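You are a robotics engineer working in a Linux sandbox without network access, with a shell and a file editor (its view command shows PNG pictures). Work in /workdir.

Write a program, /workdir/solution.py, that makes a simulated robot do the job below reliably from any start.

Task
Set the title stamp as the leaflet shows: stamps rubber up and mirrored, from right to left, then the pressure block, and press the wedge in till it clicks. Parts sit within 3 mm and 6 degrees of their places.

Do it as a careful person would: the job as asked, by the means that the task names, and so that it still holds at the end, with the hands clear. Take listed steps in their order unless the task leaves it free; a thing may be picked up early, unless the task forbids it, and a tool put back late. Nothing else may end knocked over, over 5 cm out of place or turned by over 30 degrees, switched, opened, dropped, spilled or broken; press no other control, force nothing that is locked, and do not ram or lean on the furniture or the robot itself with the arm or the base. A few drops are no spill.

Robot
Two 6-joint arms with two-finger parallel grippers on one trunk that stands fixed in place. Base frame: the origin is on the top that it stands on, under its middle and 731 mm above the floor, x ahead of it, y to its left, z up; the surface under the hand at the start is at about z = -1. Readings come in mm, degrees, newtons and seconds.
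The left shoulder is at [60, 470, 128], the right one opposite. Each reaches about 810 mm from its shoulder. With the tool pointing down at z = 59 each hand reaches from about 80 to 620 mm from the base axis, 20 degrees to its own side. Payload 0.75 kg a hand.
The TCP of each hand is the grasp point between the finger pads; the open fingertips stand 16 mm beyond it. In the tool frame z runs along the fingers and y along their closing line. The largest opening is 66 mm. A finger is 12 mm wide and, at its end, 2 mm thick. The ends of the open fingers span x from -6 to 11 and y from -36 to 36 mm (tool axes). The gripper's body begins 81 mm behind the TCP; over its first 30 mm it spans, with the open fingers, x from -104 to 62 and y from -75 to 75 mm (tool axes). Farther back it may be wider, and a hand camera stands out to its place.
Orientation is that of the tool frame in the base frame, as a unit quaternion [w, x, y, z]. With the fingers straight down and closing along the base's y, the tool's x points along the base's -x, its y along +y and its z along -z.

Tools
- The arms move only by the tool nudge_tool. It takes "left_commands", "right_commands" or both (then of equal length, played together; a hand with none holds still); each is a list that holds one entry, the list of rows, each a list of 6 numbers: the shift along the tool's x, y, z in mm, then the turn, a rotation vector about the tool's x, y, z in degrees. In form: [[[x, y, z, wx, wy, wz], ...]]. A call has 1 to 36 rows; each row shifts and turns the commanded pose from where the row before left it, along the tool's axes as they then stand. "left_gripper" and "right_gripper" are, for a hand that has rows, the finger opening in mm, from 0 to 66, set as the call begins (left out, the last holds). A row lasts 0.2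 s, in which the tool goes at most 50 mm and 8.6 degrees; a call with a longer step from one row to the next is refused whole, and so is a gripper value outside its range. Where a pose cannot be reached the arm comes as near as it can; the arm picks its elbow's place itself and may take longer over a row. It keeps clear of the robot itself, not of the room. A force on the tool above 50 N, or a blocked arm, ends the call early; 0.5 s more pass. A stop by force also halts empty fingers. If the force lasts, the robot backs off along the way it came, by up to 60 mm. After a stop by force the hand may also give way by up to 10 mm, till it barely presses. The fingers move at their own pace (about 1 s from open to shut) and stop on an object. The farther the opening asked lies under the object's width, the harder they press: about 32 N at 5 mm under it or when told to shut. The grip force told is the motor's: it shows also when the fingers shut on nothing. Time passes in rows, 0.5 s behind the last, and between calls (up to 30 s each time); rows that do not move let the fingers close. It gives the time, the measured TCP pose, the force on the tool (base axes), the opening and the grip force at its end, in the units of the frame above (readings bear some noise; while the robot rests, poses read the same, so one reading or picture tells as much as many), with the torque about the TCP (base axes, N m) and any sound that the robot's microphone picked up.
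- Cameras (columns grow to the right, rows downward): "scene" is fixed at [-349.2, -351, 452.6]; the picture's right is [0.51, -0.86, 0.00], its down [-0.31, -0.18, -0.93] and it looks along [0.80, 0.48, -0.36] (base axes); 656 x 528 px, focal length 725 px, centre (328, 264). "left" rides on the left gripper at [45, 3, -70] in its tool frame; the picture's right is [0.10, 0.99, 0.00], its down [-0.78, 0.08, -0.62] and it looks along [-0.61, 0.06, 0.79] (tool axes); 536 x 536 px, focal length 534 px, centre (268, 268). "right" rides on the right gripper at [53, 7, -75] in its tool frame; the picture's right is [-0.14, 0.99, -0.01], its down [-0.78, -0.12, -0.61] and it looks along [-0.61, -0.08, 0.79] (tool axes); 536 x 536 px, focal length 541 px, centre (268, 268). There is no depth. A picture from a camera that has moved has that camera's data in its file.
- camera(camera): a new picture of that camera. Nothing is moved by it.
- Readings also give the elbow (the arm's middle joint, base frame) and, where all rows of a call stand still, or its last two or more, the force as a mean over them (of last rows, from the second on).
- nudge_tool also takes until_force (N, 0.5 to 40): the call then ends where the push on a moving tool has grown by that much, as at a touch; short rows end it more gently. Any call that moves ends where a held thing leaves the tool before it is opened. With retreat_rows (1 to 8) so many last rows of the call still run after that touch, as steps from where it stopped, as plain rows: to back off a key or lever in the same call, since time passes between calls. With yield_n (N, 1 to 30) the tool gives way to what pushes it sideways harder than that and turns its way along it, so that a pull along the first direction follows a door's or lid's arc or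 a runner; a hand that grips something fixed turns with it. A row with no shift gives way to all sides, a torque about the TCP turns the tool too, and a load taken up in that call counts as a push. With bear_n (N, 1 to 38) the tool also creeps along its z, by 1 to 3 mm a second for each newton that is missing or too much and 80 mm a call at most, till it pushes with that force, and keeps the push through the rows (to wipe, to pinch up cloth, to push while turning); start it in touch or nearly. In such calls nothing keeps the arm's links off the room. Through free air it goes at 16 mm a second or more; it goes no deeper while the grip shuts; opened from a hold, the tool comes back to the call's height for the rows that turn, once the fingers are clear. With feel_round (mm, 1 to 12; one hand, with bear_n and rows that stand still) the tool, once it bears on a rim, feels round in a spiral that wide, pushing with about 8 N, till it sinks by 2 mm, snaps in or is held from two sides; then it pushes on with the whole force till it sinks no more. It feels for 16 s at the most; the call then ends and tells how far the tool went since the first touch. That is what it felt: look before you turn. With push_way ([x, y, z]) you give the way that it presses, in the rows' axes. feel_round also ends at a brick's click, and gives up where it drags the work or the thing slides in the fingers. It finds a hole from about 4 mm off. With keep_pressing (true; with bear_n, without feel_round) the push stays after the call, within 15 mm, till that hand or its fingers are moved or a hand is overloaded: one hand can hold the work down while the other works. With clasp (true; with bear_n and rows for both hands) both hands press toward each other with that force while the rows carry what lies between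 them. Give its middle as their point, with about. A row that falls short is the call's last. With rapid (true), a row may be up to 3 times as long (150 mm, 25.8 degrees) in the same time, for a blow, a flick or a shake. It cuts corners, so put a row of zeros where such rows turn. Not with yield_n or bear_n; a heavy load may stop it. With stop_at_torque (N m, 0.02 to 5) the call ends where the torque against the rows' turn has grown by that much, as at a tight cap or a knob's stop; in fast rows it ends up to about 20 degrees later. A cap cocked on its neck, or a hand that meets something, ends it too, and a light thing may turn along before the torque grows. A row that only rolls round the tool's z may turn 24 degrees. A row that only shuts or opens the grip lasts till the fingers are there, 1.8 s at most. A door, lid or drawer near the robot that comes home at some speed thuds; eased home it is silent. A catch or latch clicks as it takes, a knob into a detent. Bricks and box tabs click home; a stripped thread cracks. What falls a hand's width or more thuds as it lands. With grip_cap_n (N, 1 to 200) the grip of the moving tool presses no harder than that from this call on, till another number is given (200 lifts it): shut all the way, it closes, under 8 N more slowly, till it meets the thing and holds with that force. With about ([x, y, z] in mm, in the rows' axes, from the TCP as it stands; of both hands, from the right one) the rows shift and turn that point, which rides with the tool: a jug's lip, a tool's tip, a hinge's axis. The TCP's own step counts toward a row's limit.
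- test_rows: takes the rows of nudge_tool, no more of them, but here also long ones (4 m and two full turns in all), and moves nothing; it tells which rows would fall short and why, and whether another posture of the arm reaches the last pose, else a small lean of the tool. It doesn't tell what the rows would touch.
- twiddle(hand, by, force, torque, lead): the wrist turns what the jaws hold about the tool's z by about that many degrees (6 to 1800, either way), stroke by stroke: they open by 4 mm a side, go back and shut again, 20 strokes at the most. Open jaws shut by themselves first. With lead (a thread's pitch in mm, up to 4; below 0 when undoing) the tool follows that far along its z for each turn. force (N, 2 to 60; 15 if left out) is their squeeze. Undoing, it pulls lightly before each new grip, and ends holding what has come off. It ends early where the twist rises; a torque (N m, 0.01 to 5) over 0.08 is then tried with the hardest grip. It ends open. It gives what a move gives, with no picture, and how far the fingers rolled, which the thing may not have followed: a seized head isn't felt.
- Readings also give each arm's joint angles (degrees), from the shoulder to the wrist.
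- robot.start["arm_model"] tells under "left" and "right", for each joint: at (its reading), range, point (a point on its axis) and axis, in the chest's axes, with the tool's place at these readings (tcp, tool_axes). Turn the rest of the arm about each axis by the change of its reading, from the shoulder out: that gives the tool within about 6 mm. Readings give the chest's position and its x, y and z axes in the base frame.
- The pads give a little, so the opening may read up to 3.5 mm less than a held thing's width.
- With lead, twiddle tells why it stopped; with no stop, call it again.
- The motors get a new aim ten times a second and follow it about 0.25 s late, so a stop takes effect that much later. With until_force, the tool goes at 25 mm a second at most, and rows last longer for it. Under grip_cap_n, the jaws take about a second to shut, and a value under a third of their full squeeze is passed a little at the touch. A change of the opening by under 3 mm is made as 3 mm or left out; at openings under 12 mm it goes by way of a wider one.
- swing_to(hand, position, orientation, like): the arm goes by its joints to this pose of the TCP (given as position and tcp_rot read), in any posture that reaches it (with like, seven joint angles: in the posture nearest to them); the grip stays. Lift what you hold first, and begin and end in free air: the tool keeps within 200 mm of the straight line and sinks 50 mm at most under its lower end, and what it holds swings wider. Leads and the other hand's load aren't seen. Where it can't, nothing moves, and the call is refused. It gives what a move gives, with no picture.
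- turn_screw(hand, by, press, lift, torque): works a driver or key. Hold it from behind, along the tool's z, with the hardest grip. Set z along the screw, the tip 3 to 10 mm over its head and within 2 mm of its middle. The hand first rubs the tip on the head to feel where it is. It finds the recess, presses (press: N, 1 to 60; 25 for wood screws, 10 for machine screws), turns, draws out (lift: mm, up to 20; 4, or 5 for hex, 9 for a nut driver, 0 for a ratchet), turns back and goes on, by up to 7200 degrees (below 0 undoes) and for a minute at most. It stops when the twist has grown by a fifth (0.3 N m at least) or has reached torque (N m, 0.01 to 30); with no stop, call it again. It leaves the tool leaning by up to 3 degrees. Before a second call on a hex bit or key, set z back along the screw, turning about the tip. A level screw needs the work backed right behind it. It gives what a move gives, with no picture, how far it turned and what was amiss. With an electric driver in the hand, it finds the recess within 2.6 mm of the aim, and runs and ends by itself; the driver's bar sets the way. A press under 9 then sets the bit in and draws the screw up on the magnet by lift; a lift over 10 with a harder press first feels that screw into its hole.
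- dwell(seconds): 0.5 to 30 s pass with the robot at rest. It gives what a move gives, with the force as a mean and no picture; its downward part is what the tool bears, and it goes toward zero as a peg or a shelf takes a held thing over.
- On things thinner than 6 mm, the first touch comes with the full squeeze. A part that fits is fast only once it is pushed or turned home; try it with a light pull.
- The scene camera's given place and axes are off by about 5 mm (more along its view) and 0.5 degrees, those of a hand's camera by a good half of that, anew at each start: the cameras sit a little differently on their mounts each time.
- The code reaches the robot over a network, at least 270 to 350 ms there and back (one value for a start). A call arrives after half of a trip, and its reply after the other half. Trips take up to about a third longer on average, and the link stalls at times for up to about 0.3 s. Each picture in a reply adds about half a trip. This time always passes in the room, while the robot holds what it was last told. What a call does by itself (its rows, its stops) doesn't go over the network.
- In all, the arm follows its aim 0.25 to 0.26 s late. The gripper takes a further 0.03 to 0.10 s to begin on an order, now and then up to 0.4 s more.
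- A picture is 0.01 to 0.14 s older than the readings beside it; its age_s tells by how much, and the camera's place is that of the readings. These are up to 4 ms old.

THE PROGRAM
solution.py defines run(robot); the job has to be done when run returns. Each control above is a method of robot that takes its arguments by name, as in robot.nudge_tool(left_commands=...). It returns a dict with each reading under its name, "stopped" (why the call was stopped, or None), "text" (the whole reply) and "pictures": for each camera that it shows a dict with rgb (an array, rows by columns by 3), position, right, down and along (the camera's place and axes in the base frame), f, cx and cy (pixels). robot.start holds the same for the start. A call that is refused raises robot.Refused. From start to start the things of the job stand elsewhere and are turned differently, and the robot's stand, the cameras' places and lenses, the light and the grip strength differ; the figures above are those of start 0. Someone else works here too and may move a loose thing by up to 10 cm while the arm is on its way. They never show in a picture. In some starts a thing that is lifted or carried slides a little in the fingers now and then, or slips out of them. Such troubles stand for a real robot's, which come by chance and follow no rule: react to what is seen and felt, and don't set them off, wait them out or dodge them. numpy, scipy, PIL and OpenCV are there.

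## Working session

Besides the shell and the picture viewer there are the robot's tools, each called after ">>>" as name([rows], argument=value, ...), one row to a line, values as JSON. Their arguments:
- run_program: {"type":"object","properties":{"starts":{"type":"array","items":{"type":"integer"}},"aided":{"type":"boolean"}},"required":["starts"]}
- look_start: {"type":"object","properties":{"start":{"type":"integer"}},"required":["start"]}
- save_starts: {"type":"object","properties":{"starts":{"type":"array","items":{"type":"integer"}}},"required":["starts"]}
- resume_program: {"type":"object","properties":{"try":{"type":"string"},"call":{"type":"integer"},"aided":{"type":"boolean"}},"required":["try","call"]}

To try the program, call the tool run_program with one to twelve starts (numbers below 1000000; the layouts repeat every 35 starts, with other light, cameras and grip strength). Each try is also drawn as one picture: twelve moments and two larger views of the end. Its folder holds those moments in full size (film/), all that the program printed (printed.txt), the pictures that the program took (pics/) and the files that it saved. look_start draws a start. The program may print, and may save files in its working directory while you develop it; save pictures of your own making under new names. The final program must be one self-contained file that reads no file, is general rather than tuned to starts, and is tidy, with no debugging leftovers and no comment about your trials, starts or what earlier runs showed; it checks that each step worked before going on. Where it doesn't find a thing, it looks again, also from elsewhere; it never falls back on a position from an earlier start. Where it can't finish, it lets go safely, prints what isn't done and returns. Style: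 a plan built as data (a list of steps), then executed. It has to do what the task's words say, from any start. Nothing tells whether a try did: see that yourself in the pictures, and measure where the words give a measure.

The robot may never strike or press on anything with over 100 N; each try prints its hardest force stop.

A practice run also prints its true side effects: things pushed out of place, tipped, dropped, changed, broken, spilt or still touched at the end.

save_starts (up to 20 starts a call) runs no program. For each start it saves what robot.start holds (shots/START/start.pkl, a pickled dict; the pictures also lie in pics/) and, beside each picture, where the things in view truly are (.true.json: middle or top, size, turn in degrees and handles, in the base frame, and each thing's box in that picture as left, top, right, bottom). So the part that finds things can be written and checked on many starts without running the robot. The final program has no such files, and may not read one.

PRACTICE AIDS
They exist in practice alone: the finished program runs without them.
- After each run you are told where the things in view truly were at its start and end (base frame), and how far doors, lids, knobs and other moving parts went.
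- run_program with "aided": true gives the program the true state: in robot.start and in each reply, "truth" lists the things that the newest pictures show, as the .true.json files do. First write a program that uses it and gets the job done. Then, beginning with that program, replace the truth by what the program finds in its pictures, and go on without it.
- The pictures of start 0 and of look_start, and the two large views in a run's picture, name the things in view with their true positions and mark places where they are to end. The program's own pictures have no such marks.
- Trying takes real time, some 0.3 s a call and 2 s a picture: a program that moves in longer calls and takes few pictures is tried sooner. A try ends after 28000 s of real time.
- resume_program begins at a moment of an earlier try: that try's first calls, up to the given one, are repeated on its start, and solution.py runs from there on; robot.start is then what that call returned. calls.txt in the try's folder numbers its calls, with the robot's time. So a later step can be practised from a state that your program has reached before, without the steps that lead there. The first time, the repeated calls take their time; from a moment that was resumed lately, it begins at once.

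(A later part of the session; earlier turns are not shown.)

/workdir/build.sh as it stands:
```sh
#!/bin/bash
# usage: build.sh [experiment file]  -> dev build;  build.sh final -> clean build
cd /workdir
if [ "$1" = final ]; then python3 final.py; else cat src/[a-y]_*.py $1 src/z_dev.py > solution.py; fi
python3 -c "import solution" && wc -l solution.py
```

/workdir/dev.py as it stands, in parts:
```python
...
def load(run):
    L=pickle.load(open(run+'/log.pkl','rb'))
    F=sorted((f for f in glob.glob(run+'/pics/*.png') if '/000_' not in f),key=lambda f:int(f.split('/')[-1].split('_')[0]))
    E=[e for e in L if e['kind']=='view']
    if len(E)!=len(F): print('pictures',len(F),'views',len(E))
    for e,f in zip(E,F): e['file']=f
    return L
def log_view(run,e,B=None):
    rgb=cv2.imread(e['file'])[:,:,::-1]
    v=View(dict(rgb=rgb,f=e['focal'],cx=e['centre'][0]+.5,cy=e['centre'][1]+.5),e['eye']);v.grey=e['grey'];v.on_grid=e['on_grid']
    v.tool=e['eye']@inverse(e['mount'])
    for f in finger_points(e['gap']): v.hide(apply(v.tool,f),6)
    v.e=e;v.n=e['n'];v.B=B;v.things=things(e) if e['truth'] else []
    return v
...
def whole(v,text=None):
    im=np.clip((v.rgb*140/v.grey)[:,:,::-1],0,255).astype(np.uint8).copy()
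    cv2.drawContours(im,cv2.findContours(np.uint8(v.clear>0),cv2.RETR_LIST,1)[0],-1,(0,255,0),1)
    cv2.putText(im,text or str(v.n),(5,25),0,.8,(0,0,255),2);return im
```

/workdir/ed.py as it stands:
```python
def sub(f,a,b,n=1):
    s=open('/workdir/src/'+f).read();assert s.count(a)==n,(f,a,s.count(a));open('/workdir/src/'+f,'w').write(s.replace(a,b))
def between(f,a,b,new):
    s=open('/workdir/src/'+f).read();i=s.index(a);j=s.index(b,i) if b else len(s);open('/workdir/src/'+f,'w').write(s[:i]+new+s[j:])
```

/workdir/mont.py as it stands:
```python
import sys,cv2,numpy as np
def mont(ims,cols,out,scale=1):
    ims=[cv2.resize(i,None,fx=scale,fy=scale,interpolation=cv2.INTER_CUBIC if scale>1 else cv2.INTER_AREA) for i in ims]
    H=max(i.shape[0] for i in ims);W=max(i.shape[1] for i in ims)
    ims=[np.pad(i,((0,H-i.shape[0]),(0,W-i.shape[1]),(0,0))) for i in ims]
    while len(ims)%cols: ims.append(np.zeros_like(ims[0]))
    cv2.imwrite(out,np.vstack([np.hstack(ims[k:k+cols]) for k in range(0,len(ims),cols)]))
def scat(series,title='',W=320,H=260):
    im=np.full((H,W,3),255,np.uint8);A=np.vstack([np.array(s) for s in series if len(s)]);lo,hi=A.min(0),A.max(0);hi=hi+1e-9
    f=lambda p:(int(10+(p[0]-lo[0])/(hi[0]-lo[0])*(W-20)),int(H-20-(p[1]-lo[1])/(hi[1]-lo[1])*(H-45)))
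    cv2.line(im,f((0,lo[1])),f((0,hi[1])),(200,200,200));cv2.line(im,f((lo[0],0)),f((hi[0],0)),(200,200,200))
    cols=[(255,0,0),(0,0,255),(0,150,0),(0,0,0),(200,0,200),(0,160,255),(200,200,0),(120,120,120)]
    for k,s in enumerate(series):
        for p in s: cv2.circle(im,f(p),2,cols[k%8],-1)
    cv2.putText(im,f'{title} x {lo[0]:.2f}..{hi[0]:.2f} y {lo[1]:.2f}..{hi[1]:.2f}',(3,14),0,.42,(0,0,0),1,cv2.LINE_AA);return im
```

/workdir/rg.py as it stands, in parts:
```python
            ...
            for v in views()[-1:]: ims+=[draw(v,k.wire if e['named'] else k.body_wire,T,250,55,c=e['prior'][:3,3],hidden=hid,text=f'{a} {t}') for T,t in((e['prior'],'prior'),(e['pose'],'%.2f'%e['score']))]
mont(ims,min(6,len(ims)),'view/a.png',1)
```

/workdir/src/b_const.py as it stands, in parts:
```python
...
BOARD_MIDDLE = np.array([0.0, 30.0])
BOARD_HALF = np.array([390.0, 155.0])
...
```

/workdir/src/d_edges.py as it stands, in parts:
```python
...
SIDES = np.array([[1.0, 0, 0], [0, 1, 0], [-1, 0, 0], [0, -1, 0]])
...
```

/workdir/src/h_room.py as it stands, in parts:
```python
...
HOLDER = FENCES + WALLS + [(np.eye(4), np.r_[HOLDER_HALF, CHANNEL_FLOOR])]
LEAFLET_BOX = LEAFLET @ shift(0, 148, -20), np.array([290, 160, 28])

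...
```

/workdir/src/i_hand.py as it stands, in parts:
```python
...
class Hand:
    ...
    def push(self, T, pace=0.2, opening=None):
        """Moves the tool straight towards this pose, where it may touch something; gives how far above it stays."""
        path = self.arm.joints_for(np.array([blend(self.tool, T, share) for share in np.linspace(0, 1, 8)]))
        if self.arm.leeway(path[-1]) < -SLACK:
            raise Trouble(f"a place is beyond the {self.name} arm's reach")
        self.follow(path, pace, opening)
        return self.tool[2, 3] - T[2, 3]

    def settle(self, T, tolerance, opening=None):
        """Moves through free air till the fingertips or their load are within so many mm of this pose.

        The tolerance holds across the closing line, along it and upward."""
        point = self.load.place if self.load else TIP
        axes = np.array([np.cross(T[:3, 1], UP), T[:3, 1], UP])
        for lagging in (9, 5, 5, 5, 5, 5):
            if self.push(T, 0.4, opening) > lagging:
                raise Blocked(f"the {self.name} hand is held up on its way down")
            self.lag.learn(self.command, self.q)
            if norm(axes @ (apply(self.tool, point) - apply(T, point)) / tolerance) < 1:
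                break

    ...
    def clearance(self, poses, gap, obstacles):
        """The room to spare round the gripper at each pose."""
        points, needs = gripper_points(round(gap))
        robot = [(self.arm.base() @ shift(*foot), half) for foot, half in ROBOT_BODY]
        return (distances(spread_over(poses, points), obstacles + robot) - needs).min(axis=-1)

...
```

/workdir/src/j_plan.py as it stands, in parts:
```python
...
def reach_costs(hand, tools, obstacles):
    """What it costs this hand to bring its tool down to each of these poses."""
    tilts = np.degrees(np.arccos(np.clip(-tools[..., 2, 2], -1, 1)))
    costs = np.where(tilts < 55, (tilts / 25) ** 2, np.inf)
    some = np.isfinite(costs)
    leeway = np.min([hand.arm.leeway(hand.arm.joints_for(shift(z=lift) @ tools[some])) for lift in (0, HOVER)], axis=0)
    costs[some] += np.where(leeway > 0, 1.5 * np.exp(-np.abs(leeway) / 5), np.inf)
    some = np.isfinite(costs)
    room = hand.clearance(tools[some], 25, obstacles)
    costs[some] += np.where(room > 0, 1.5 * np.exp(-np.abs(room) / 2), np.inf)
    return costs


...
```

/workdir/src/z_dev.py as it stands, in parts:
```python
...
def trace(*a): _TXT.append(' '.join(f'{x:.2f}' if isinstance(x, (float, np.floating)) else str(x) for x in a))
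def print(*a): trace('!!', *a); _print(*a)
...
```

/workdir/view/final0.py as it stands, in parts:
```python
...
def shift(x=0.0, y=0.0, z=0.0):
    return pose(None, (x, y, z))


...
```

>>> run_program(starts=[27,49,14,35,36,37], aided=true)

```text
start 27: the program ran to its end; ended at 919 s after 432 calls; force stops 0; side effects: none; picture: runs/020_start27/film.png
truly, at the start (base frame, mm): letter stamp middle [416.0, 298.0, 25.0], turned -42.0 degrees; letter stamp middle [256.0, -205.0, 25.0], turned -138.0 degrees; letter stamp middle [265.0, 204.0, 25.0], turned -37.0 degrees; letter stamp middle [312.0, -255.0, 25.0], turned -120.0 degrees; letter stamp middle [381.0, 369.0, 25.0], turned 150.0 degrees; heart stamp middle [232.0, -105.0, 25.0], turned -95.0 degrees; letter stamp middle [374.0, 142.0, 25.0], turned 3.0 degrees; letter stamp middle [167.0, -287.0, 25.0], turned 160.0 degrees; star stamp middle [471.0, 39.0, 25.0], turned -66.0 degrees; letter stamp middle [324.0, -114.0, 25.0], turned 147.0 degrees; letter stamp middle [291.0, 296.0, 25.0], turned 46.0 degrees; pressure block middle [444.0, -27.0, 24.0], turned -161.0 degrees; locking wedge middle [403.0, -52.0, 16.0], turned -160.0 degrees; stamp holder middle [311.0, 35.0, 22.0], turned -99.0 degrees; spare peg middle [319.0, -209.0, 25.0], turned -112.0 degrees; setting board middle [340.0, 31.0, 6.0], turned -99.0 degrees
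truly, at the end (base frame, mm): letter stamp middle [320.0, 94.0, 35.0], turned -98.0 degrees; letter stamp middle [298.0, -49.0, 35.0], turned -99.0 degrees; letter stamp middle [301.0, -31.0, 35.0], turned 82.0 degrees; letter stamp middle [304.0, -13.0, 35.0], turned -98.0 degrees; letter stamp middle [307.0, 5.0, 35.0], turned -98.0 degrees; heart stamp middle [309.0, 23.0, 35.0], turned -98.0 degrees; letter stamp middle [312.0, 40.0, 35.0], turned 82.0 degrees; letter stamp middle [314.0, 58.0, 35.0], turned -98.0 degrees; star stamp middle [317.0, 76.0, 35.0], turned -98.0 degrees; letter stamp middle [295.0, -66.0, 35.0], turned -99.0 degrees; letter stamp middle [322.0, 112.0, 35.0], turned -98.0 degrees; pressure block middle [324.0, 127.0, 34.0], turned 82.0 degrees; locking wedge middle [326.0, 140.0, 37.0], turned 82.0 degrees; spare peg middle [331.0, 336.0, 25.0], turned -107.0 degrees; pink baby t-shirt middle [260.0, -509.0, 15.0], its own corners (two of the hem, then the upper outer ends) [[303.0, -543.0, -6.0], [239.0, -564.0, -6.0], [208.0, -531.0, -6.0], [348.0, -455.0, -6.0]], the middle of its top edge [230.0, -512.0, 23.0], 28% lying open; spare peg middle [319.0, -209.0, 25.0], turned -112.0 degrees
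The title is set and the wedge has clicked.
cpu 69 calls 432

start 49: the program ran to its end; ended at 1180 s after 537 calls; force stops 0; side effects: none; picture: runs/020_start49/film.png
truly, at the start (base frame, mm): letter stamp middle [343.0, 274.0, 28.0], turned -161.0 degrees; letter stamp middle [253.0, -239.0, 28.0], turned 58.0 degrees; letter stamp middle [308.0, 209.0, 28.0], turned 64.0 degrees; letter stamp middle [389.0, -380.0, 4.0], turned -142.0 degrees; letter stamp middle [409.0, 318.0, 28.0], turned 175.0 degrees; heart stamp middle [258.0, -169.0, 28.0], turned 13.0 degrees; letter stamp middle [390.0, 109.0, 28.0], turned 56.0 degrees; letter stamp middle [242.0, -331.0, 28.0], turned 169.0 degrees; star stamp middle [463.0, 77.0, 28.0], turned -132.0 degrees; letter stamp middle [366.0, -139.0, 28.0], turned 84.0 degrees; letter stamp middle [256.0, 259.0, 28.0], turned 61.0 degrees; pressure block middle [450.0, -35.0, 26.0], turned -175.0 degrees; locking wedge middle [454.0, -127.0, 18.0], turned -164.0 degrees; spare peg middle [362.0, -211.0, 28.0], turned -100.0 degrees; stamp holder middle [304.0, 26.0, 24.0], turned -87.0 degrees; setting board middle [333.0, 28.0, 9.0], turned -87.0 degrees
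truly, at the end (base frame, mm): letter stamp middle [301.0, 85.0, 38.0], turned -87.0 degrees; letter stamp middle [303.0, 32.0, 38.0], turned -87.0 degrees; letter stamp middle [308.0, -40.0, 38.0], turned -87.0 degrees; letter stamp middle [307.0, -22.0, 38.0], turned -87.0 degrees; letter stamp middle [306.0, -4.0, 38.0], turned 93.0 degrees; heart stamp middle [304.0, 14.0, 38.0], turned -87.0 degrees; letter stamp middle [309.0, -58.0, 38.0], turned 93.0 degrees; letter stamp middle [302.0, 50.0, 38.0], turned -87.0 degrees; star stamp middle [302.0, 68.0, 38.0], turned -87.0 degrees; letter stamp middle [310.0, -76.0, 38.0], turned -87.0 degrees; letter stamp middle [299.0, 103.0, 38.0], turned -87.0 degrees; locking wedge middle [298.0, 132.0, 39.0], turned 94.0 degrees; spare peg middle [261.0, 324.0, 28.0], turned -95.0 degrees; pink baby t-shirt middle [361.0, -515.0, 16.0], its own corners (two of the hem, then the upper outer ends) [[416.0, -541.0, -3.0], [358.0, -575.0, -3.0], [321.0, -549.0, -4.0], [418.0, -418.0, 3.0]], the middle of its top edge [335.0, -528.0, 24.0], 29% lying open; spare peg middle [362.0, -211.0, 28.0], turned -100.0 degrees; stamp holder middle [304.0, 26.0, 24.0], turned -87.0 degrees
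T: it is no longer where it was
The title is set and the wedge has clicked.
cpu 97 calls 537

start 14: the program ran to its end; ended at 1159 s after 519 calls; force stops 0; side effects: none; picture: runs/020_start14/film.png
truly, at the start (base frame, mm): letter stamp middle [343.0, 274.0, 28.0], turned -161.0 degrees; letter stamp middle [253.0, -239.0, 28.0], turned 58.0 degrees; letter stamp middle [308.0, 209.0, 28.0], turned 64.0 degrees; letter stamp middle [398.0, -378.0, 4.0], turned 11.0 degrees; letter stamp middle [409.0, 318.0, 28.0], turned 175.0 degrees; heart stamp middle [258.0, -169.0, 28.0], turned 13.0 degrees; letter stamp middle [390.0, 109.0, 28.0], turned 56.0 degrees; letter stamp middle [242.0, -331.0, 28.0], turned 169.0 degrees; star stamp middle [463.0, 77.0, 28.0], turned -132.0 degrees; letter stamp middle [366.0, -139.0, 28.0], turned 84.0 degrees; letter stamp middle [256.0, 259.0, 28.0], turned 61.0 degrees; pressure block middle [450.0, -35.0, 26.0], turned -175.0 degrees; locking wedge middle [454.0, -127.0, 18.0], turned -164.0 degrees; spare peg middle [362.0, -211.0, 28.0], turned -100.0 degrees; stamp holder middle [304.0, 26.0, 24.0], turned -87.0 degrees; setting board middle [333.0, 28.0, 9.0], turned -87.0 degrees
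truly, at the end (base frame, mm): letter stamp middle [301.0, 85.0, 38.0], turned -87.0 degrees; letter stamp middle [304.0, 31.0, 38.0], turned -87.0 degrees; letter stamp middle [308.0, -40.0, 38.0], turned -87.0 degrees; letter stamp middle [307.0, -22.0, 38.0], turned -87.0 degrees; letter stamp middle [306.0, -4.0, 38.0], turned 93.0 degrees; heart stamp middle [305.0, 14.0, 38.0], turned -87.0 degrees; letter stamp middle [309.0, -58.0, 38.0], turned 93.0 degrees; letter stamp middle [303.0, 49.0, 38.0], turned -87.0 degrees; star stamp middle [302.0, 67.0, 38.0], turned -87.0 degrees; letter stamp middle [310.0, -76.0, 38.0], turned -87.0 degrees; letter stamp middle [299.0, 103.0, 38.0], turned -87.0 degrees; pressure block middle [299.0, 119.0, 36.0], turned 93.0 degrees; locking wedge middle [298.0, 132.0, 39.0], turned 93.0 degrees; spare peg middle [261.0, 324.0, 28.0], turned -95.0 degrees; pink baby t-shirt middle [367.0, -517.0, 17.0], its own corners (two of the hem, then the upper outer ends) [[416.0, -541.0, -3.0], [358.0, -575.0, -3.0], [321.0, -549.0, -4.0], [442.0, -445.0, -4.0]], the middle of its top edge [339.0, -526.0, 25.0], 28% lying open; spare peg middle [362.0, -211.0, 28.0], turned -100.0 degrees
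The title is set and the wedge has clicked.
cpu 97 calls 519

start 35: the program ran to its end; ended at 962 s after 425 calls; force stops 0; side effects: none; picture: runs/020_start35/film.png
truly, at the start (base frame, mm): letter stamp middle [420.0, 356.0, 31.0], turned 118.0 degrees; letter stamp middle [175.0, -96.0, 31.0], turned 151.0 degrees; letter stamp middle [294.0, 241.0, 31.0], turned 87.0 degrees; letter stamp middle [297.0, -225.0, 31.0], turned -123.0 degrees; letter stamp middle [405.0, 402.0, 31.0], turned 80.0 degrees; heart stamp middle [178.0, -40.0, 31.0], turned 139.0 degrees; letter stamp middle [404.0, 293.0, 31.0], turned -143.0 degrees; letter stamp middle [224.0, -201.0, 31.0], turned 174.0 degrees; star stamp middle [471.0, 193.0, 31.0], turned 143.0 degrees; letter stamp middle [344.0, -23.0, 31.0], turned 170.0 degrees; letter stamp middle [319.0, 379.0, 31.0], turned -178.0 degrees; pressure block middle [439.0, 159.0, 30.0], turned -28.0 degrees; locking wedge middle [383.0, 25.0, 22.0], turned 51.0 degrees; spare peg middle [327.0, -124.0, 31.0], turned -113.0 degrees; stamp holder middle [323.0, 120.0, 28.0], turned -100.0 degrees; setting board middle [353.0, 115.0, 12.0], turned -100.0 degrees
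truly, at the end (base frame, mm): letter stamp middle [334.0, 178.0, 41.0], turned -100.0 degrees; letter stamp middle [309.0, 37.0, 41.0], turned 80.0 degrees; letter stamp middle [312.0, 54.0, 41.0], turned 80.0 degrees; letter stamp middle [315.0, 72.0, 41.0], turned -100.0 degrees; letter stamp middle [319.0, 90.0, 41.0], turned 80.0 degrees; heart stamp middle [321.0, 107.0, 41.0], turned -100.0 degrees; letter stamp middle [324.0, 125.0, 41.0], turned -100.0 degrees; letter stamp middle [328.0, 143.0, 41.0], turned -100.0 degrees; star stamp middle [331.0, 161.0, 41.0], turned -100.0 degrees; letter stamp middle [306.0, 19.0, 41.0], turned -100.0 degrees; letter stamp middle [337.0, 196.0, 41.0], turned -100.0 degrees; pressure block middle [339.0, 212.0, 40.0], turned -100.0 degrees; locking wedge middle [342.0, 225.0, 43.0], turned 81.0 degrees; pink baby t-shirt middle [262.0, -423.0, 21.0], its own corners (two of the hem, then the upper outer ends) [[304.0, -458.0, 0.0], [240.0, -477.0, 0.0], [210.0, -443.0, 0.0], [351.0, -370.0, 0.0]], the middle of its top edge [232.0, -425.0, 29.0], 28% lying open; spare peg middle [350.0, 420.0, 31.0], turned -108.0 degrees; spare peg middle [327.0, -124.0, 31.0], turned -113.0 degrees
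The title is set and the wedge has clicked.
cpu 81 calls 425

start 36: the program ran to its end; ended at 982 s after 444 calls; force stops 0; side effects: none; picture: runs/020_start36/film.png
truly, at the start (base frame, mm): letter stamp middle [435.0, 331.0, 23.0], turned -143.0 degrees; letter stamp middle [189.0, -192.0, 23.0], turned 52.0 degrees; letter stamp middle [306.0, 233.0, 23.0], turned -53.0 degrees; letter stamp middle [322.0, -263.0, 23.0], turned -98.0 degrees; letter stamp middle [377.0, 410.0, 23.0], turned 18.0 degrees; heart stamp middle [170.0, -91.0, 23.0], turned -28.0 degrees; letter stamp middle [411.0, 237.0, 23.0], turned 49.0 degrees; letter stamp middle [198.0, -225.0, 23.0], turned -66.0 degrees; star stamp middle [451.0, 70.0, 23.0], turned 130.0 degrees; letter stamp middle [298.0, -91.0, 23.0], turned 174.0 degrees; letter stamp middle [316.0, 292.0, 23.0], turned 166.0 degrees; pressure block middle [456.0, 24.0, 22.0], turned 130.0 degrees; locking wedge middle [413.0, -14.0, 14.0], turned 178.0 degrees; stamp holder middle [301.0, 55.0, 20.0], turned -97.0 degrees; spare peg middle [315.0, -189.0, 23.0], turned -110.0 degrees; setting board middle [331.0, 51.0, 4.0], turned -97.0 degrees
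truly, at the end (base frame, mm): letter stamp middle [310.0, 113.0, 33.0], turned -98.0 degrees; letter stamp middle [291.0, -30.0, 33.0], turned 83.0 degrees; letter stamp middle [293.0, -12.0, 33.0], turned 82.0 degrees; letter stamp middle [295.0, 6.0, 33.0], turned -98.0 degrees; letter stamp middle [298.0, 24.0, 33.0], turned 82.0 degrees; heart stamp middle [300.0, 42.0, 33.0], turned -98.0 degrees; letter stamp middle [303.0, 59.0, 33.0], turned 82.0 degrees; letter stamp middle [305.0, 77.0, 33.0], turned -98.0 degrees; star stamp middle [307.0, 95.0, 33.0], turned -98.0 degrees; letter stamp middle [288.0, -48.0, 33.0], turned -97.0 degrees; letter stamp middle [312.0, 131.0, 33.0], turned -98.0 degrees; pressure block middle [314.0, 147.0, 32.0], turned 82.0 degrees; locking wedge middle [316.0, 160.0, 35.0], turned 82.0 degrees; spare peg middle [315.0, 355.0, 23.0], turned -105.0 degrees; pink baby t-shirt middle [263.0, -491.0, 13.0], its own corners (two of the hem, then the upper outer ends) [[306.0, -524.0, -8.0], [243.0, -546.0, -8.0], [212.0, -513.0, -8.0], [349.0, -434.0, -8.0]], the middle of its top edge [233.0, -494.0, 21.0], 28% lying open; spare peg middle [315.0, -189.0, 23.0], turned -110.0 degrees
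F: it is no longer where it was
block: the left hand is held up on its way down
The title is set and the wedge has clicked.
cpu 73 calls 444

start 37: the program ran to its end; ended at 879 s after 410 calls; force stops 0; side effects: none; picture: runs/020_start37/film.png
truly, at the start (base frame, mm): letter stamp middle [376.0, 305.0, 25.0], turned 68.0 degrees; letter stamp middle [266.0, -160.0, 25.0], turned 90.0 degrees; letter stamp middle [241.0, 237.0, 25.0], turned -137.0 degrees; letter stamp middle [337.0, -274.0, 25.0], turned 163.0 degrees; letter stamp middle [312.0, 405.0, 25.0], turned 88.0 degrees; heart stamp middle [206.0, -101.0, 25.0], turned -157.0 degrees; letter stamp middle [367.0, 213.0, 25.0], turned 24.0 degrees; letter stamp middle [218.0, -253.0, 25.0], turned 171.0 degrees; star stamp middle [455.0, 172.0, 25.0], turned 124.0 degrees; letter stamp middle [352.0, -66.0, 25.0], turned -135.0 degrees; letter stamp middle [227.0, 308.0, 25.0], turned 170.0 degrees; pressure block middle [453.0, 62.0, 23.0], turned 85.0 degrees; locking wedge middle [394.0, -16.0, 15.0], turned -98.0 degrees; spare peg middle [329.0, -166.0, 25.0], turned -104.0 degrees; stamp holder middle [289.0, 75.0, 21.0], turned -91.0 degrees; setting board middle [319.0, 74.0, 6.0], turned -91.0 degrees
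truly, at the end (base frame, mm): letter stamp middle [291.0, 134.0, 35.0], turned -91.0 degrees; letter stamp middle [288.0, -10.0, 35.0], turned 89.0 degrees; letter stamp middle [288.0, 8.0, 35.0], turned -91.0 degrees; letter stamp middle [288.0, 26.0, 35.0], turned -91.0 degrees; letter stamp middle [289.0, 44.0, 35.0], turned -91.0 degrees; heart stamp middle [289.0, 62.0, 35.0], turned -91.0 degrees; letter stamp middle [289.0, 80.0, 35.0], turned 89.0 degrees; letter stamp middle [290.0, 98.0, 35.0], turned -91.0 degrees; star stamp middle [290.0, 116.0, 35.0], turned -91.0 degrees; letter stamp middle [287.0, -28.0, 35.0], turned -91.0 degrees; letter stamp middle [291.0, 152.0, 35.0], turned -91.0 degrees; pressure block middle [291.0, 168.0, 33.0], turned -91.0 degrees; locking wedge middle [291.0, 181.0, 37.0], turned 89.0 degrees; spare peg middle [270.0, 375.0, 25.0], turned -99.0 degrees; pink baby t-shirt middle [310.0, -472.0, 15.0], its own corners (two of the hem, then the upper outer ends) [[357.0, -500.0, -6.0], [296.0, -529.0, -6.0], [262.0, -500.0, -7.0], [390.0, -406.0, -7.0]], the middle of its top edge [281.0, -479.0, 22.0], 28% lying open; spare peg middle [329.0, -166.0, 25.0], turned -104.0 degrees
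The title is set and the wedge has clicked.
cpu 65 calls 410
```

```bash
cd /workdir && grep -n " T \|^T \|T:" runs/020_start49/trace.txt | cut -c1-170; grep -B3 -A6 "held up" runs/020_start36/trace.txt | cut -c1-150; cat > vw.py <<'E'
"""python3 vw.py 020/49 n n n"""
import sys
from dev import *
run='runs/'+sys.argv[1].replace('/','_start');E={str(e['n']):e for e in load(run) if e['kind']=='view'}
ims=[whole(log_view(run,E[n])) for n in sys.argv[2:] if n in E]
mont(ims,min(4,len(ims)),'view/a.png',.7)
E
python3 vw.py 020/49 $(seq 120 160)
```

```text
51:noted T [408.72  61.52  -9.  ] 0.62
52:inspected T [411.25  61.53  -9.  ] [1.   0.08 0.  ] 0.53
53:T [411.25  61.53  -9.  ] right [ 75.   -90.    14.75] [-0.71 -0.05 -0.71] [-0.61 -0.35 -0.71] [-0.61 -0.35  0.71]
54:    refit [163] T [-0.04 -0.07  0.    0.    0.    0.28] 0.74 of 0.74 0.74 0.74 seen 0.77 paint 0.89 glyph -
55:    refit [165] T [-0.09 -0.05  0.    0.   -0.    0.03] 0.29 of 0.29 0.22 0.16 seen 1.00 paint 0.27 glyph -
56:!! T: it is no longer where it was
57:noted T [411.29  61.35  -9.  ] 0.58
58:inspected T [411.28  61.52  -9.  ] [1.   0.07 0.  ] 0.54
59:T [411.28  61.52  -9.  ] right [ 75.   -90.    14.75] [-0.61 -0.04 -0.79] [ 0.    0.79 -0.61] [-0.   -0.61 -0.79]
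60:    refit [182] T [-0.31 -0.04  0.   -0.   -0.    0.09] 0.74 of 0.74 0.72 0.64 seen 1.00 paint 0.97 glyph -
61:    refit [184] T [-0.48 -0.31  0.   -0.    0.   -0.99] 0.72 of 0.68 0.72 0.72 seen 1.00 paint 0.97 glyph -
62:    refit [191] T [ 0.24 -0.06  0.04  0.02  0.32  0.06] 0.76 of 0.76 0.76 0.64 seen 0.71 paint 0.97 glyph -
63:    refit [193] T [-1.16 -0.14 -0.75  1.71 -7.87  0.18] 0.91 of 0.73 0.77 0.91 seen 0.68 paint 0.73 glyph -
64:T [ 73.63 -89.29  14.75] right [48.5   0.   24.75] [ 0. -0. -1.] [ 0.  0. -1.] [-1.  0. -0.]
65:    refit [208] T [ 0.31 -0.13  0.    0.    0.   -0.58] 0.78 of 0.75 0.78 0.77 seen 1.00 paint 0.80 glyph 0.97
66:    refit [210] T [-0.01  0.03  0.    0.    0.    0.25] 0.86 of 0.86 0.87 0.87 seen 1.00 paint 0.87 glyph 0.96
67:    refit [215] T [-0.38  0.15 -0.11 -0.04 -0.33  0.02] 0.91 of 0.91 0.91 0.91 seen 0.77 paint 0.90 glyph 0.83
69:    refit [218] T [ 0.04  0.06 -0.11 -0.11  0.09  0.03] 0.91 of 0.91 0.92 0.87 seen 0.57 paint 0.90 glyph 0.73
70:    refit [222] T [ 0.07 -0.02 -0.17 -0.07 -0.05  0.02] 0.90 of 0.90 0.91 0.70 seen 0.57 paint 0.90 glyph 0.73
74:    refit [231] T [ 0.46 -0.04  0.02  0.    0.09 -0.  ] 0.79 of 0.79 0.81 0.81 seen 0.82 paint 0.70 glyph 0.90
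205:    refit [527, 529, 532, 535] T [ 0.5   0.13 -0.11 -0.17 -0.82  0.05] 0.84 of 0.78 0.84 0.81 seen 0.62 paint 0.50 glyph 0.00
block [ 10.57 157.69  13.  ] left [-93.5   0.   23. ] [ 0.09  0.1  -0.99] [ 0.13  0.   -0.99] [-0.99  0.   -0.13]
    refit [319] block [ 0.13 -0.14  0.    0.    0.   -0.09] 0.84 of 0.83 0.84 0.84 seen 1.00 paint 0.96 glyph -
    refit [321] block [-0.09  0.06  0.    0.    0.    0.06] 0.79 of 0.79 0.79 0.80 seen 1.00 paint 0.96 glyph -
!! block: the left hand is held up on its way down
noted block [ 10.78 157.6   13.  ] 0.60
inspected block [ 10.57 157.68  13.  ] [0. 0. 1.] 0.59
block [ 10.57 157.68  13.  ] left [-93.5   0.   23. ] [ 0.09  0.1  -0.99] [ 0.13  0.   -0.99] [-0.99  0.   -0.13]
    refit [341] block [ 0.12 -0.13  0.    0.    0.   -0.29] 0.82 of 0.81 0.82 0.82 seen 1.00 paint 0.97 glyph -
    refit [343] block [-0.09  0.09  0.    0.    0.    0.04] 0.79 of 0.79 0.79 0.79 seen 1.00 paint 0.96 glyph -
    refit [351] block [-0.18 -0.13 -0.01  0.02  0.02 -0.01] 0.89 of 0.89 0.89 0.89 seen 0.64 paint 0.78 glyph -
```

View /workdir/view/a.png

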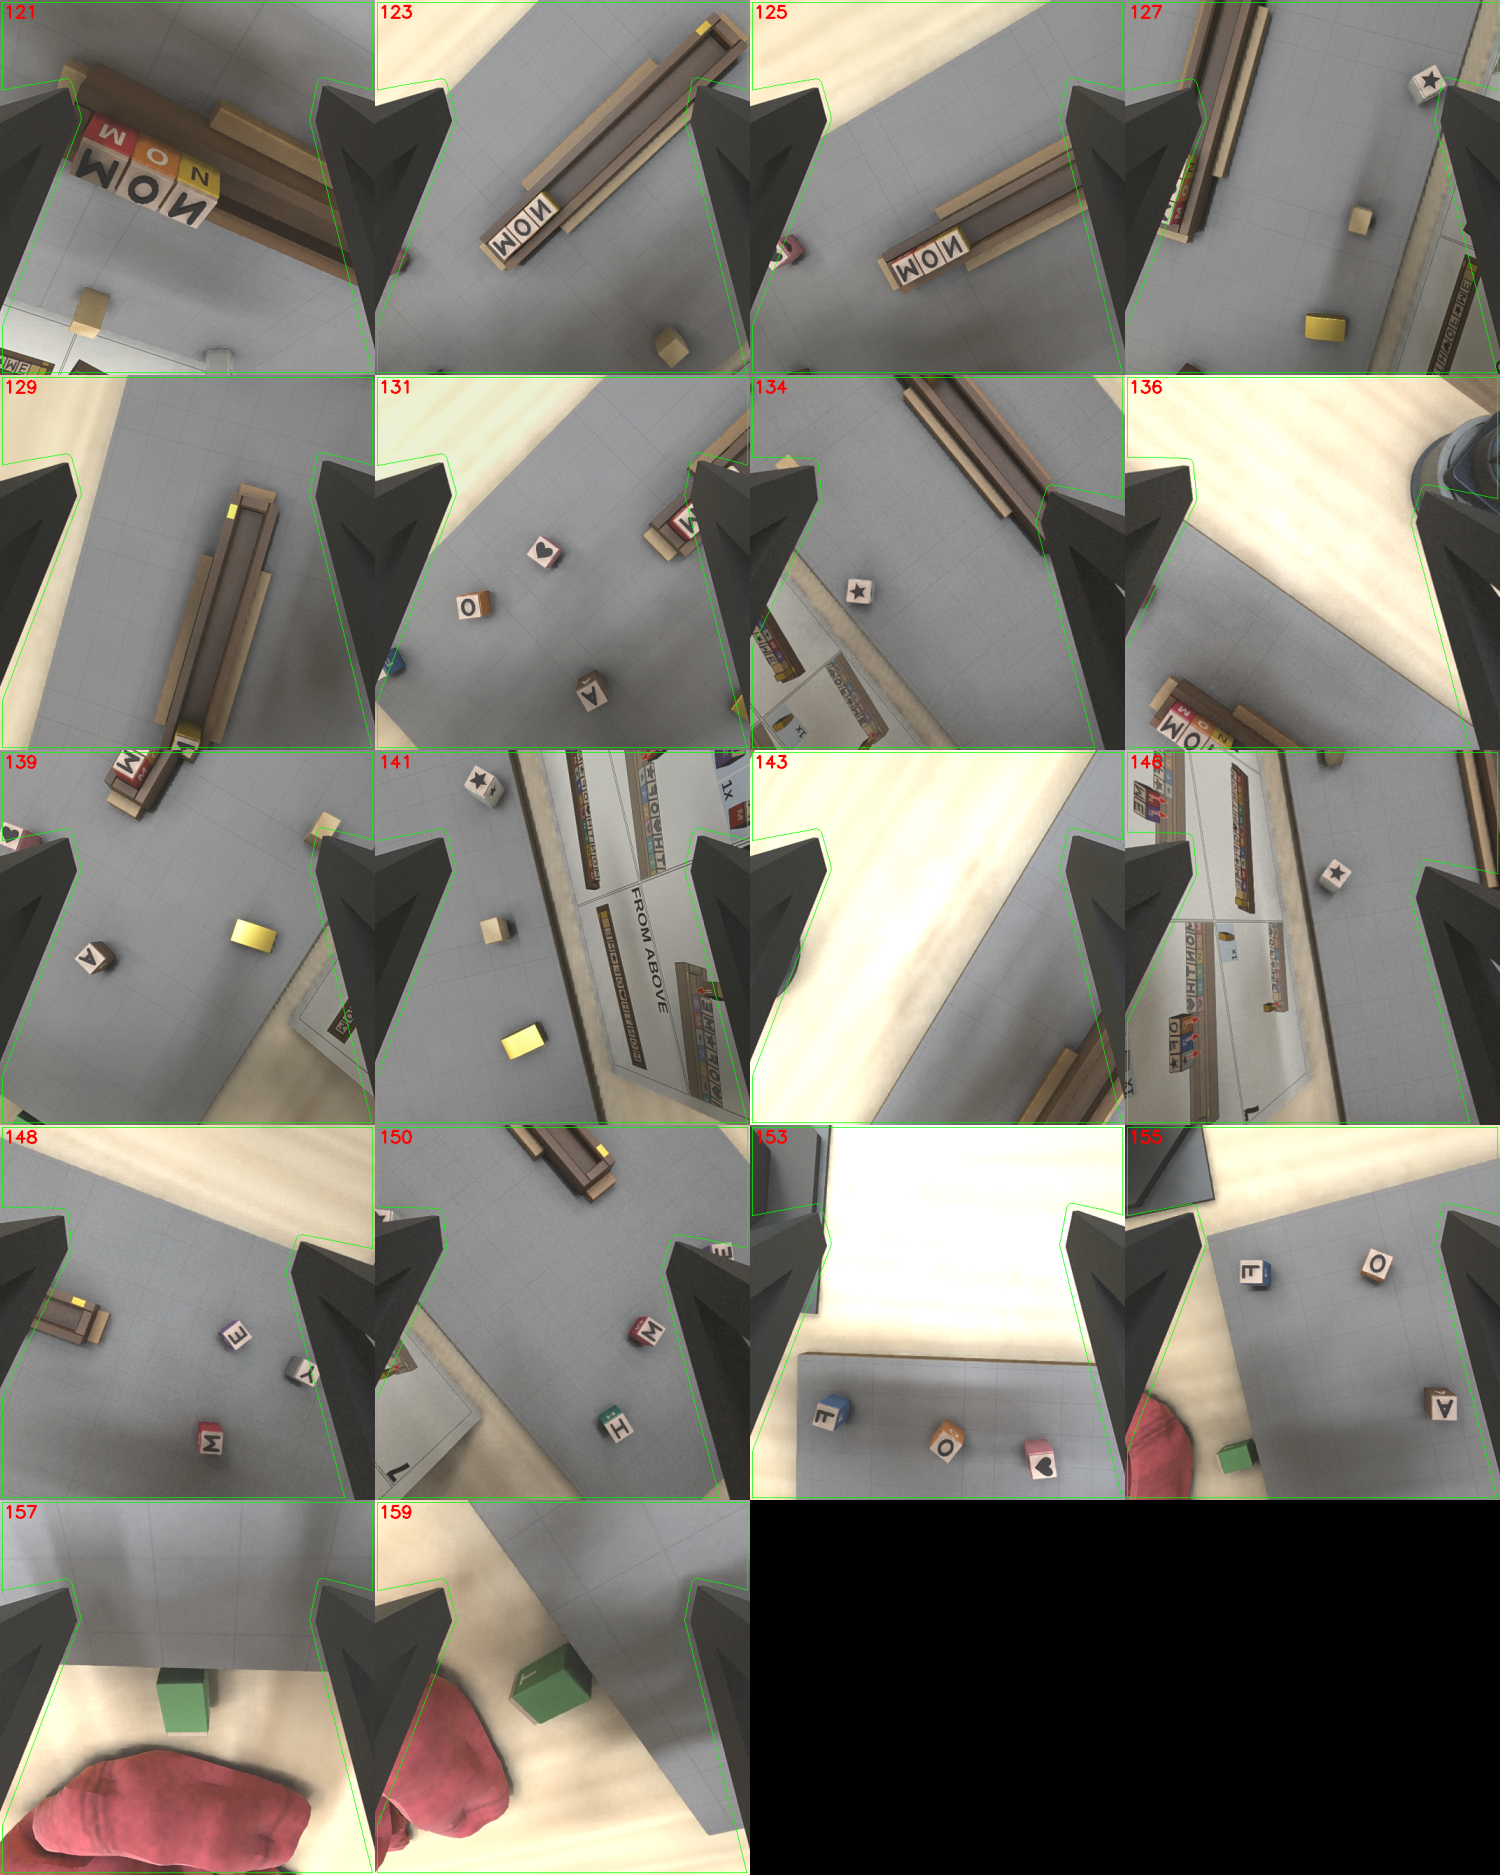

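```bash
cd /workdir && python3 - <<'E'
from dev import *
ims=[]
for run,ns in(('runs/020_start49',(163,165,184,191)),('runs/020_start36',(319,321,341,351))):
    E={e['n']:e for e in load(run) if e['kind']=='view'};ims+=[whole(log_view(run,E[n])) for n in ns]
mont(ims,4,'view/a.png',.6)
for e in load(run):
    if e['kind']=='nudge_tool' and (318<=e['n']<=327 or 343<e['n']<350):
        r=e['r'];rows=np.array(e['kw']['left_commands'][0]);print(e['n'],rows.sum(0)[:3],r['left_position'],r['left_joint angles'][1:4])
E
```

```text
318 [-333.83 -263.14  166.23] [454.2, 28.5, 87.0] [49.7, 0.0, 38.8]
320 [ 3.51  4.77 23.05] [456.0, 26.7, 66.6] [50.7, 0.0, 40.8]
322 [ 0.2   0.22 19.7 ] [457.6, 25.5, 48.2] [51.5, 0.0, 42.7]
323 [-1.71 -0.12 -7.01] [457.7, 25.4, 45.3] [51.6, 0.0, 43.3]
324 [ -0.96   1.17 -10.43] [456.3, 28.1, 44.6] [51.6, 0.0, 43.3]
325 [-3.02 -0.86  5.8 ] [459.9, 24.2, 51.6] [51.5, 0.0, 42.1]
326 [ 0. -0. -0.] [460.5, 23.4, 49.6] [51.6, 0.0, 42.5]
327 [ -8.13  -1.99 -34.85] [460.8, 21.7, 91.8] [51.8, 0.0, 33.9]
344 [-0.07  2.99 20.27] [455.7, 26.7, 43.4] [51.9, 0.0, 42.9]
345 [ -5.24  -0.5  -18.75] [456.7, 25.7, 45.2] [51.8, 0.0, 42.8]
346 [ 0.24  2.04 -0.37] [458.4, 26.0, 46.9] [51.6, 0.0, 42.8]
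347 [ 0.19 -1.67  0.31] [457.8, 26.3, 47.0] [51.4, 0.0, 43.3]
348 [ 3.57  2.07 14.74] [457.6, 26.9, 46.7] [51.6, 0.0, 42.9]
349 [ 0. -0.  0.] [458.4, 27.1, 46.8] [51.6, 0.0, 42.9]
```

View /workdir/view/a.png

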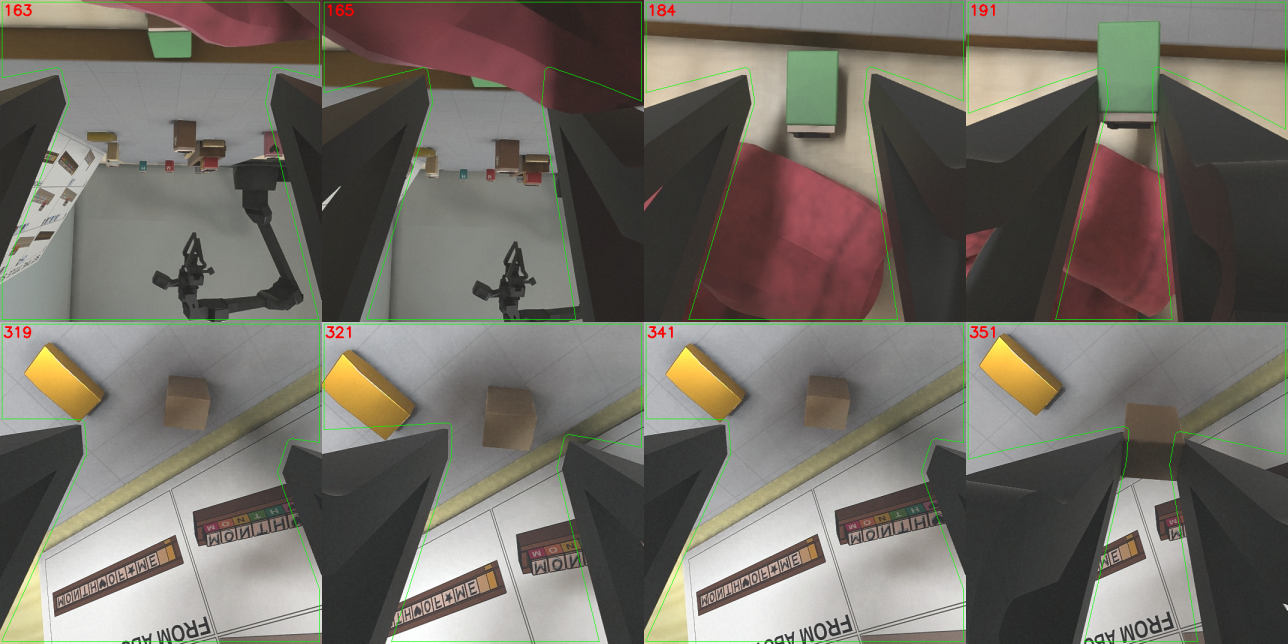

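```bash
cd /workdir && cat > e1.py <<'E'
from ed import *
sub('i_hand.py','''        for lagging in (9, 5, 5, 5, 5, 5):
            if self.push(T, 0.4, opening) > lagging:
''','''        above = 0.0
        for _ in range(6):
            before, above = above, self.push(T, 0.4, opening)
            if above > 9 or min(before, above) > 5:
''')
sub('h_room.py','''LEAFLET_BOX = ''','''# The table to both sides of the board and before it, where other things may lie.
OUTSKIRTS = [(shift(*BOARD_MIDDLE + side * (BOARD_HALF + 535)), np.array([500, 500, 60])) for side in SIDES[[0, 2, 3], :2]]
LEAFLET_BOX = ''')
sub('j_plan.py','''    costs[some] += np.where(room > 0, 1.5 * np.exp(-np.abs(room) / 2), np.inf)
''','''    costs[some] += np.where(room > 0, 1.5 * np.exp(-np.abs(room) / 2), np.inf)
    costs[some] -= np.minimum(hand.clearance(tools[some], 25, OUTSKIRTS), 0) / 4
''')
E
python3 e1.py && ./build.sh && python3 t16.py | awk '{print}' | grep -c FAIL; python3 t16.py | sed -n '15p;23p'; cat > rim.py <<'E'
import sys,glob,re,numpy as np
D={k:[] for k in('rim','in','slid')}
for r in sorted(sum((glob.glob(f'runs/{a}_start*') for a in sys.argv[1:]),[])):
    for l in open(r+'/trace.txt'):
        if re.match(r'\w+ \[.*(left|right)',l): name=l.split()[0]
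        m=re.match(r'  (rim|in|slid) \[(.*?)\]',l)
        if m: D[m[1]].append((np.array(m[2].split(),float),r[5:].replace('_start','/')+name))
for k,v in D.items():
    a=np.array([x[0] for x in v]);print(k,len(a),'mean',a.mean(0)[:3].round(2),'sd',a.std(0)[:3].round(2),[f'{a[:,i].min():.1f}..{a[:,i].max():.1f} {v[np.abs(a[:,i]-a[:,i].mean()).argmax()][1]}' for i in range(3)])
E
python3 rim.py 018 019 020
```

```text
1728 solution.py
0
14 [304.  26.] M:l15>15 h:r0>0 s:l0>0 M:r0>0 r45>45 l0>0 b:r8>8 l0>0 w:r0>0 l38>52  3
22 [232. -33.] M:l0>0 r0>0 s:l0>0 M:r0>0 b:l0>0 w:r0>0 r37>53 l0>0  2
rim 273 mean [ 0.02  0.04 15.9 ] sd [0.51 0.34 0.7 ] ['-1.4..1.7 020/14T', '-1.0..1.0 020/14T', '14.2..17.9 020/14O']
in 273 mean [0.05 0.1  1.37] sd [0.63 0.45 0.84] ['-1.5..2.1 020/14block', '-1.0..1.4 020/36wedge', '0.0..6.2 019/23O']
slid 252 mean [0.78 0.13 0.63] sd [0.51 0.55 0.51] ['-1.4..2.4 020/35H', '-1.4..1.2 020/37M', '-0.3..3.5 019/23T']
```

```bash
cd /workdir && ls runs | wc -l; grep -c "left the tool\|left the fingers\|askew\|shut to" runs/*/trace.txt | grep -v ":0"; grep -h "CALL" runs/*/trace.txt | sed 's/CALL [0-9]* //' | sort | uniq -c; grep -H "!!" runs/01[1-5]*/trace.txt | grep -v "cpu\|clicked" | cut -c6-110 | sed 's/trace.txt:!!//' | uniq -c | head -50
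```

```text
55
runs/012_start3/trace.txt:2
runs/013_start14/trace.txt:8
      3 None ['heard: snap']
     22 ['heard: snap']
      1 stopped in row 5 (left hand): the held thing left the tool; the commanded pose is now the measured one ['stopped in row 5 (left hand): the held thing left the tool; the commanded pose is now the measured one']
      2 stopped in row 7 (left hand): the held thing left the tool; the commanded pose is now the measured one ['stopped in row 7 (left hand): the held thing left the tool; the commanded pose is now the measured one']
      1 012_start3/ M: it sits askew in the fingers
      1 012_start3/ H: it sits askew in the fingers
      1 012_start3/ H: it is no longer where it was
      1 013_start14/ F: it is no longer where it was
      1 013_start14/ E: it does not sit right
      1 013_start14/ wedge: the left arm stopped: stopped in row 7 (left hand): the held thing left t
      1 013_start14/ wedge: it is no longer where it was
      1 013_start14/ wedge: the left hand is held up on its way down
      1 013_start14/ wedge: it sits askew in the fingers
      1 013_start14/ wedge: the left arm stopped: stopped in row 5 (left hand): the held thing left t
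      1 013_start14/ wedge: the left arm stopped: stopped in row 7 (left hand): the held thing left t
      1 013_start14/ wedge: it sits askew in the fingers
      1 013_start3/ E: it does not sit right
      1 013_start5/ T: it does not sit right
      2 013_start6/ T: it does not sit right
      1 013_start6/ T: it is no longer where it was
      2 013_start6/ T: the right hand is held up on its way down
      1 013_start6/ T: a place is beyond the right arm's reach
      1 013_start6/ T: it does not sit right
      3 013_start6/ F: the right hand is held up on its way down
      1 013_start6/ F: it does not go into the holder
      1 013_start6/ wedge: it does not go into the holder
      1 013_start6/ wedge: it does not sit right
      1 013_start8/ F: it does not sit right
      1 013_start8/ E: it does not sit right
      1 015_start3/ M: it is no longer where it was
      1 015_start32/ heart: it is no longer where it was
      1 015_start7/ block: it does not sit right
```

```bash
cd /workdir && cat > slack.py <<'E'
import sys,glob,pickle,numpy as np
for r in sorted(sum((glob.glob(f'runs/{a}_start*') for a in sys.argv[1:]),[])):
    try: L=pickle.load(open(r+'/log.pkl','rb'))
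    except Exception: continue
    op={'left':66,'right':66};ref={};out=[];F=[]
    for e in L:
        if e['kind']!='nudge_tool': continue
        h='left' if 'left_commands' in e['kw'] else 'right';new=e['kw'].get(h+'_gripper');g,f=e['r'][h+'_finger_gap'],e['r'][h+'_finger_force']
        if new is not None: op[h]=new;ref[h]=(g,f)
        elif op[h]==0 and ref[h][0]>5:
            F.append(f)
            if abs(g-ref[h][0])>.5 or abs(f-ref[h][1])>3: out.append(f"{e['n']}:{ref[h][0]}/{ref[h][1]}>{g}/{f}");ref[h]=(g,f)
    if out: print(r[5:],np.median(F),' '.join(out[:9]))
E
python3 slack.py 01? 020
```

```text
013_start14 25.0 485:16.9/24.5>0.0/20.0 596:16.9/24.5>0.0/19.8 616:16.9/25.1>0.0/19.5
```

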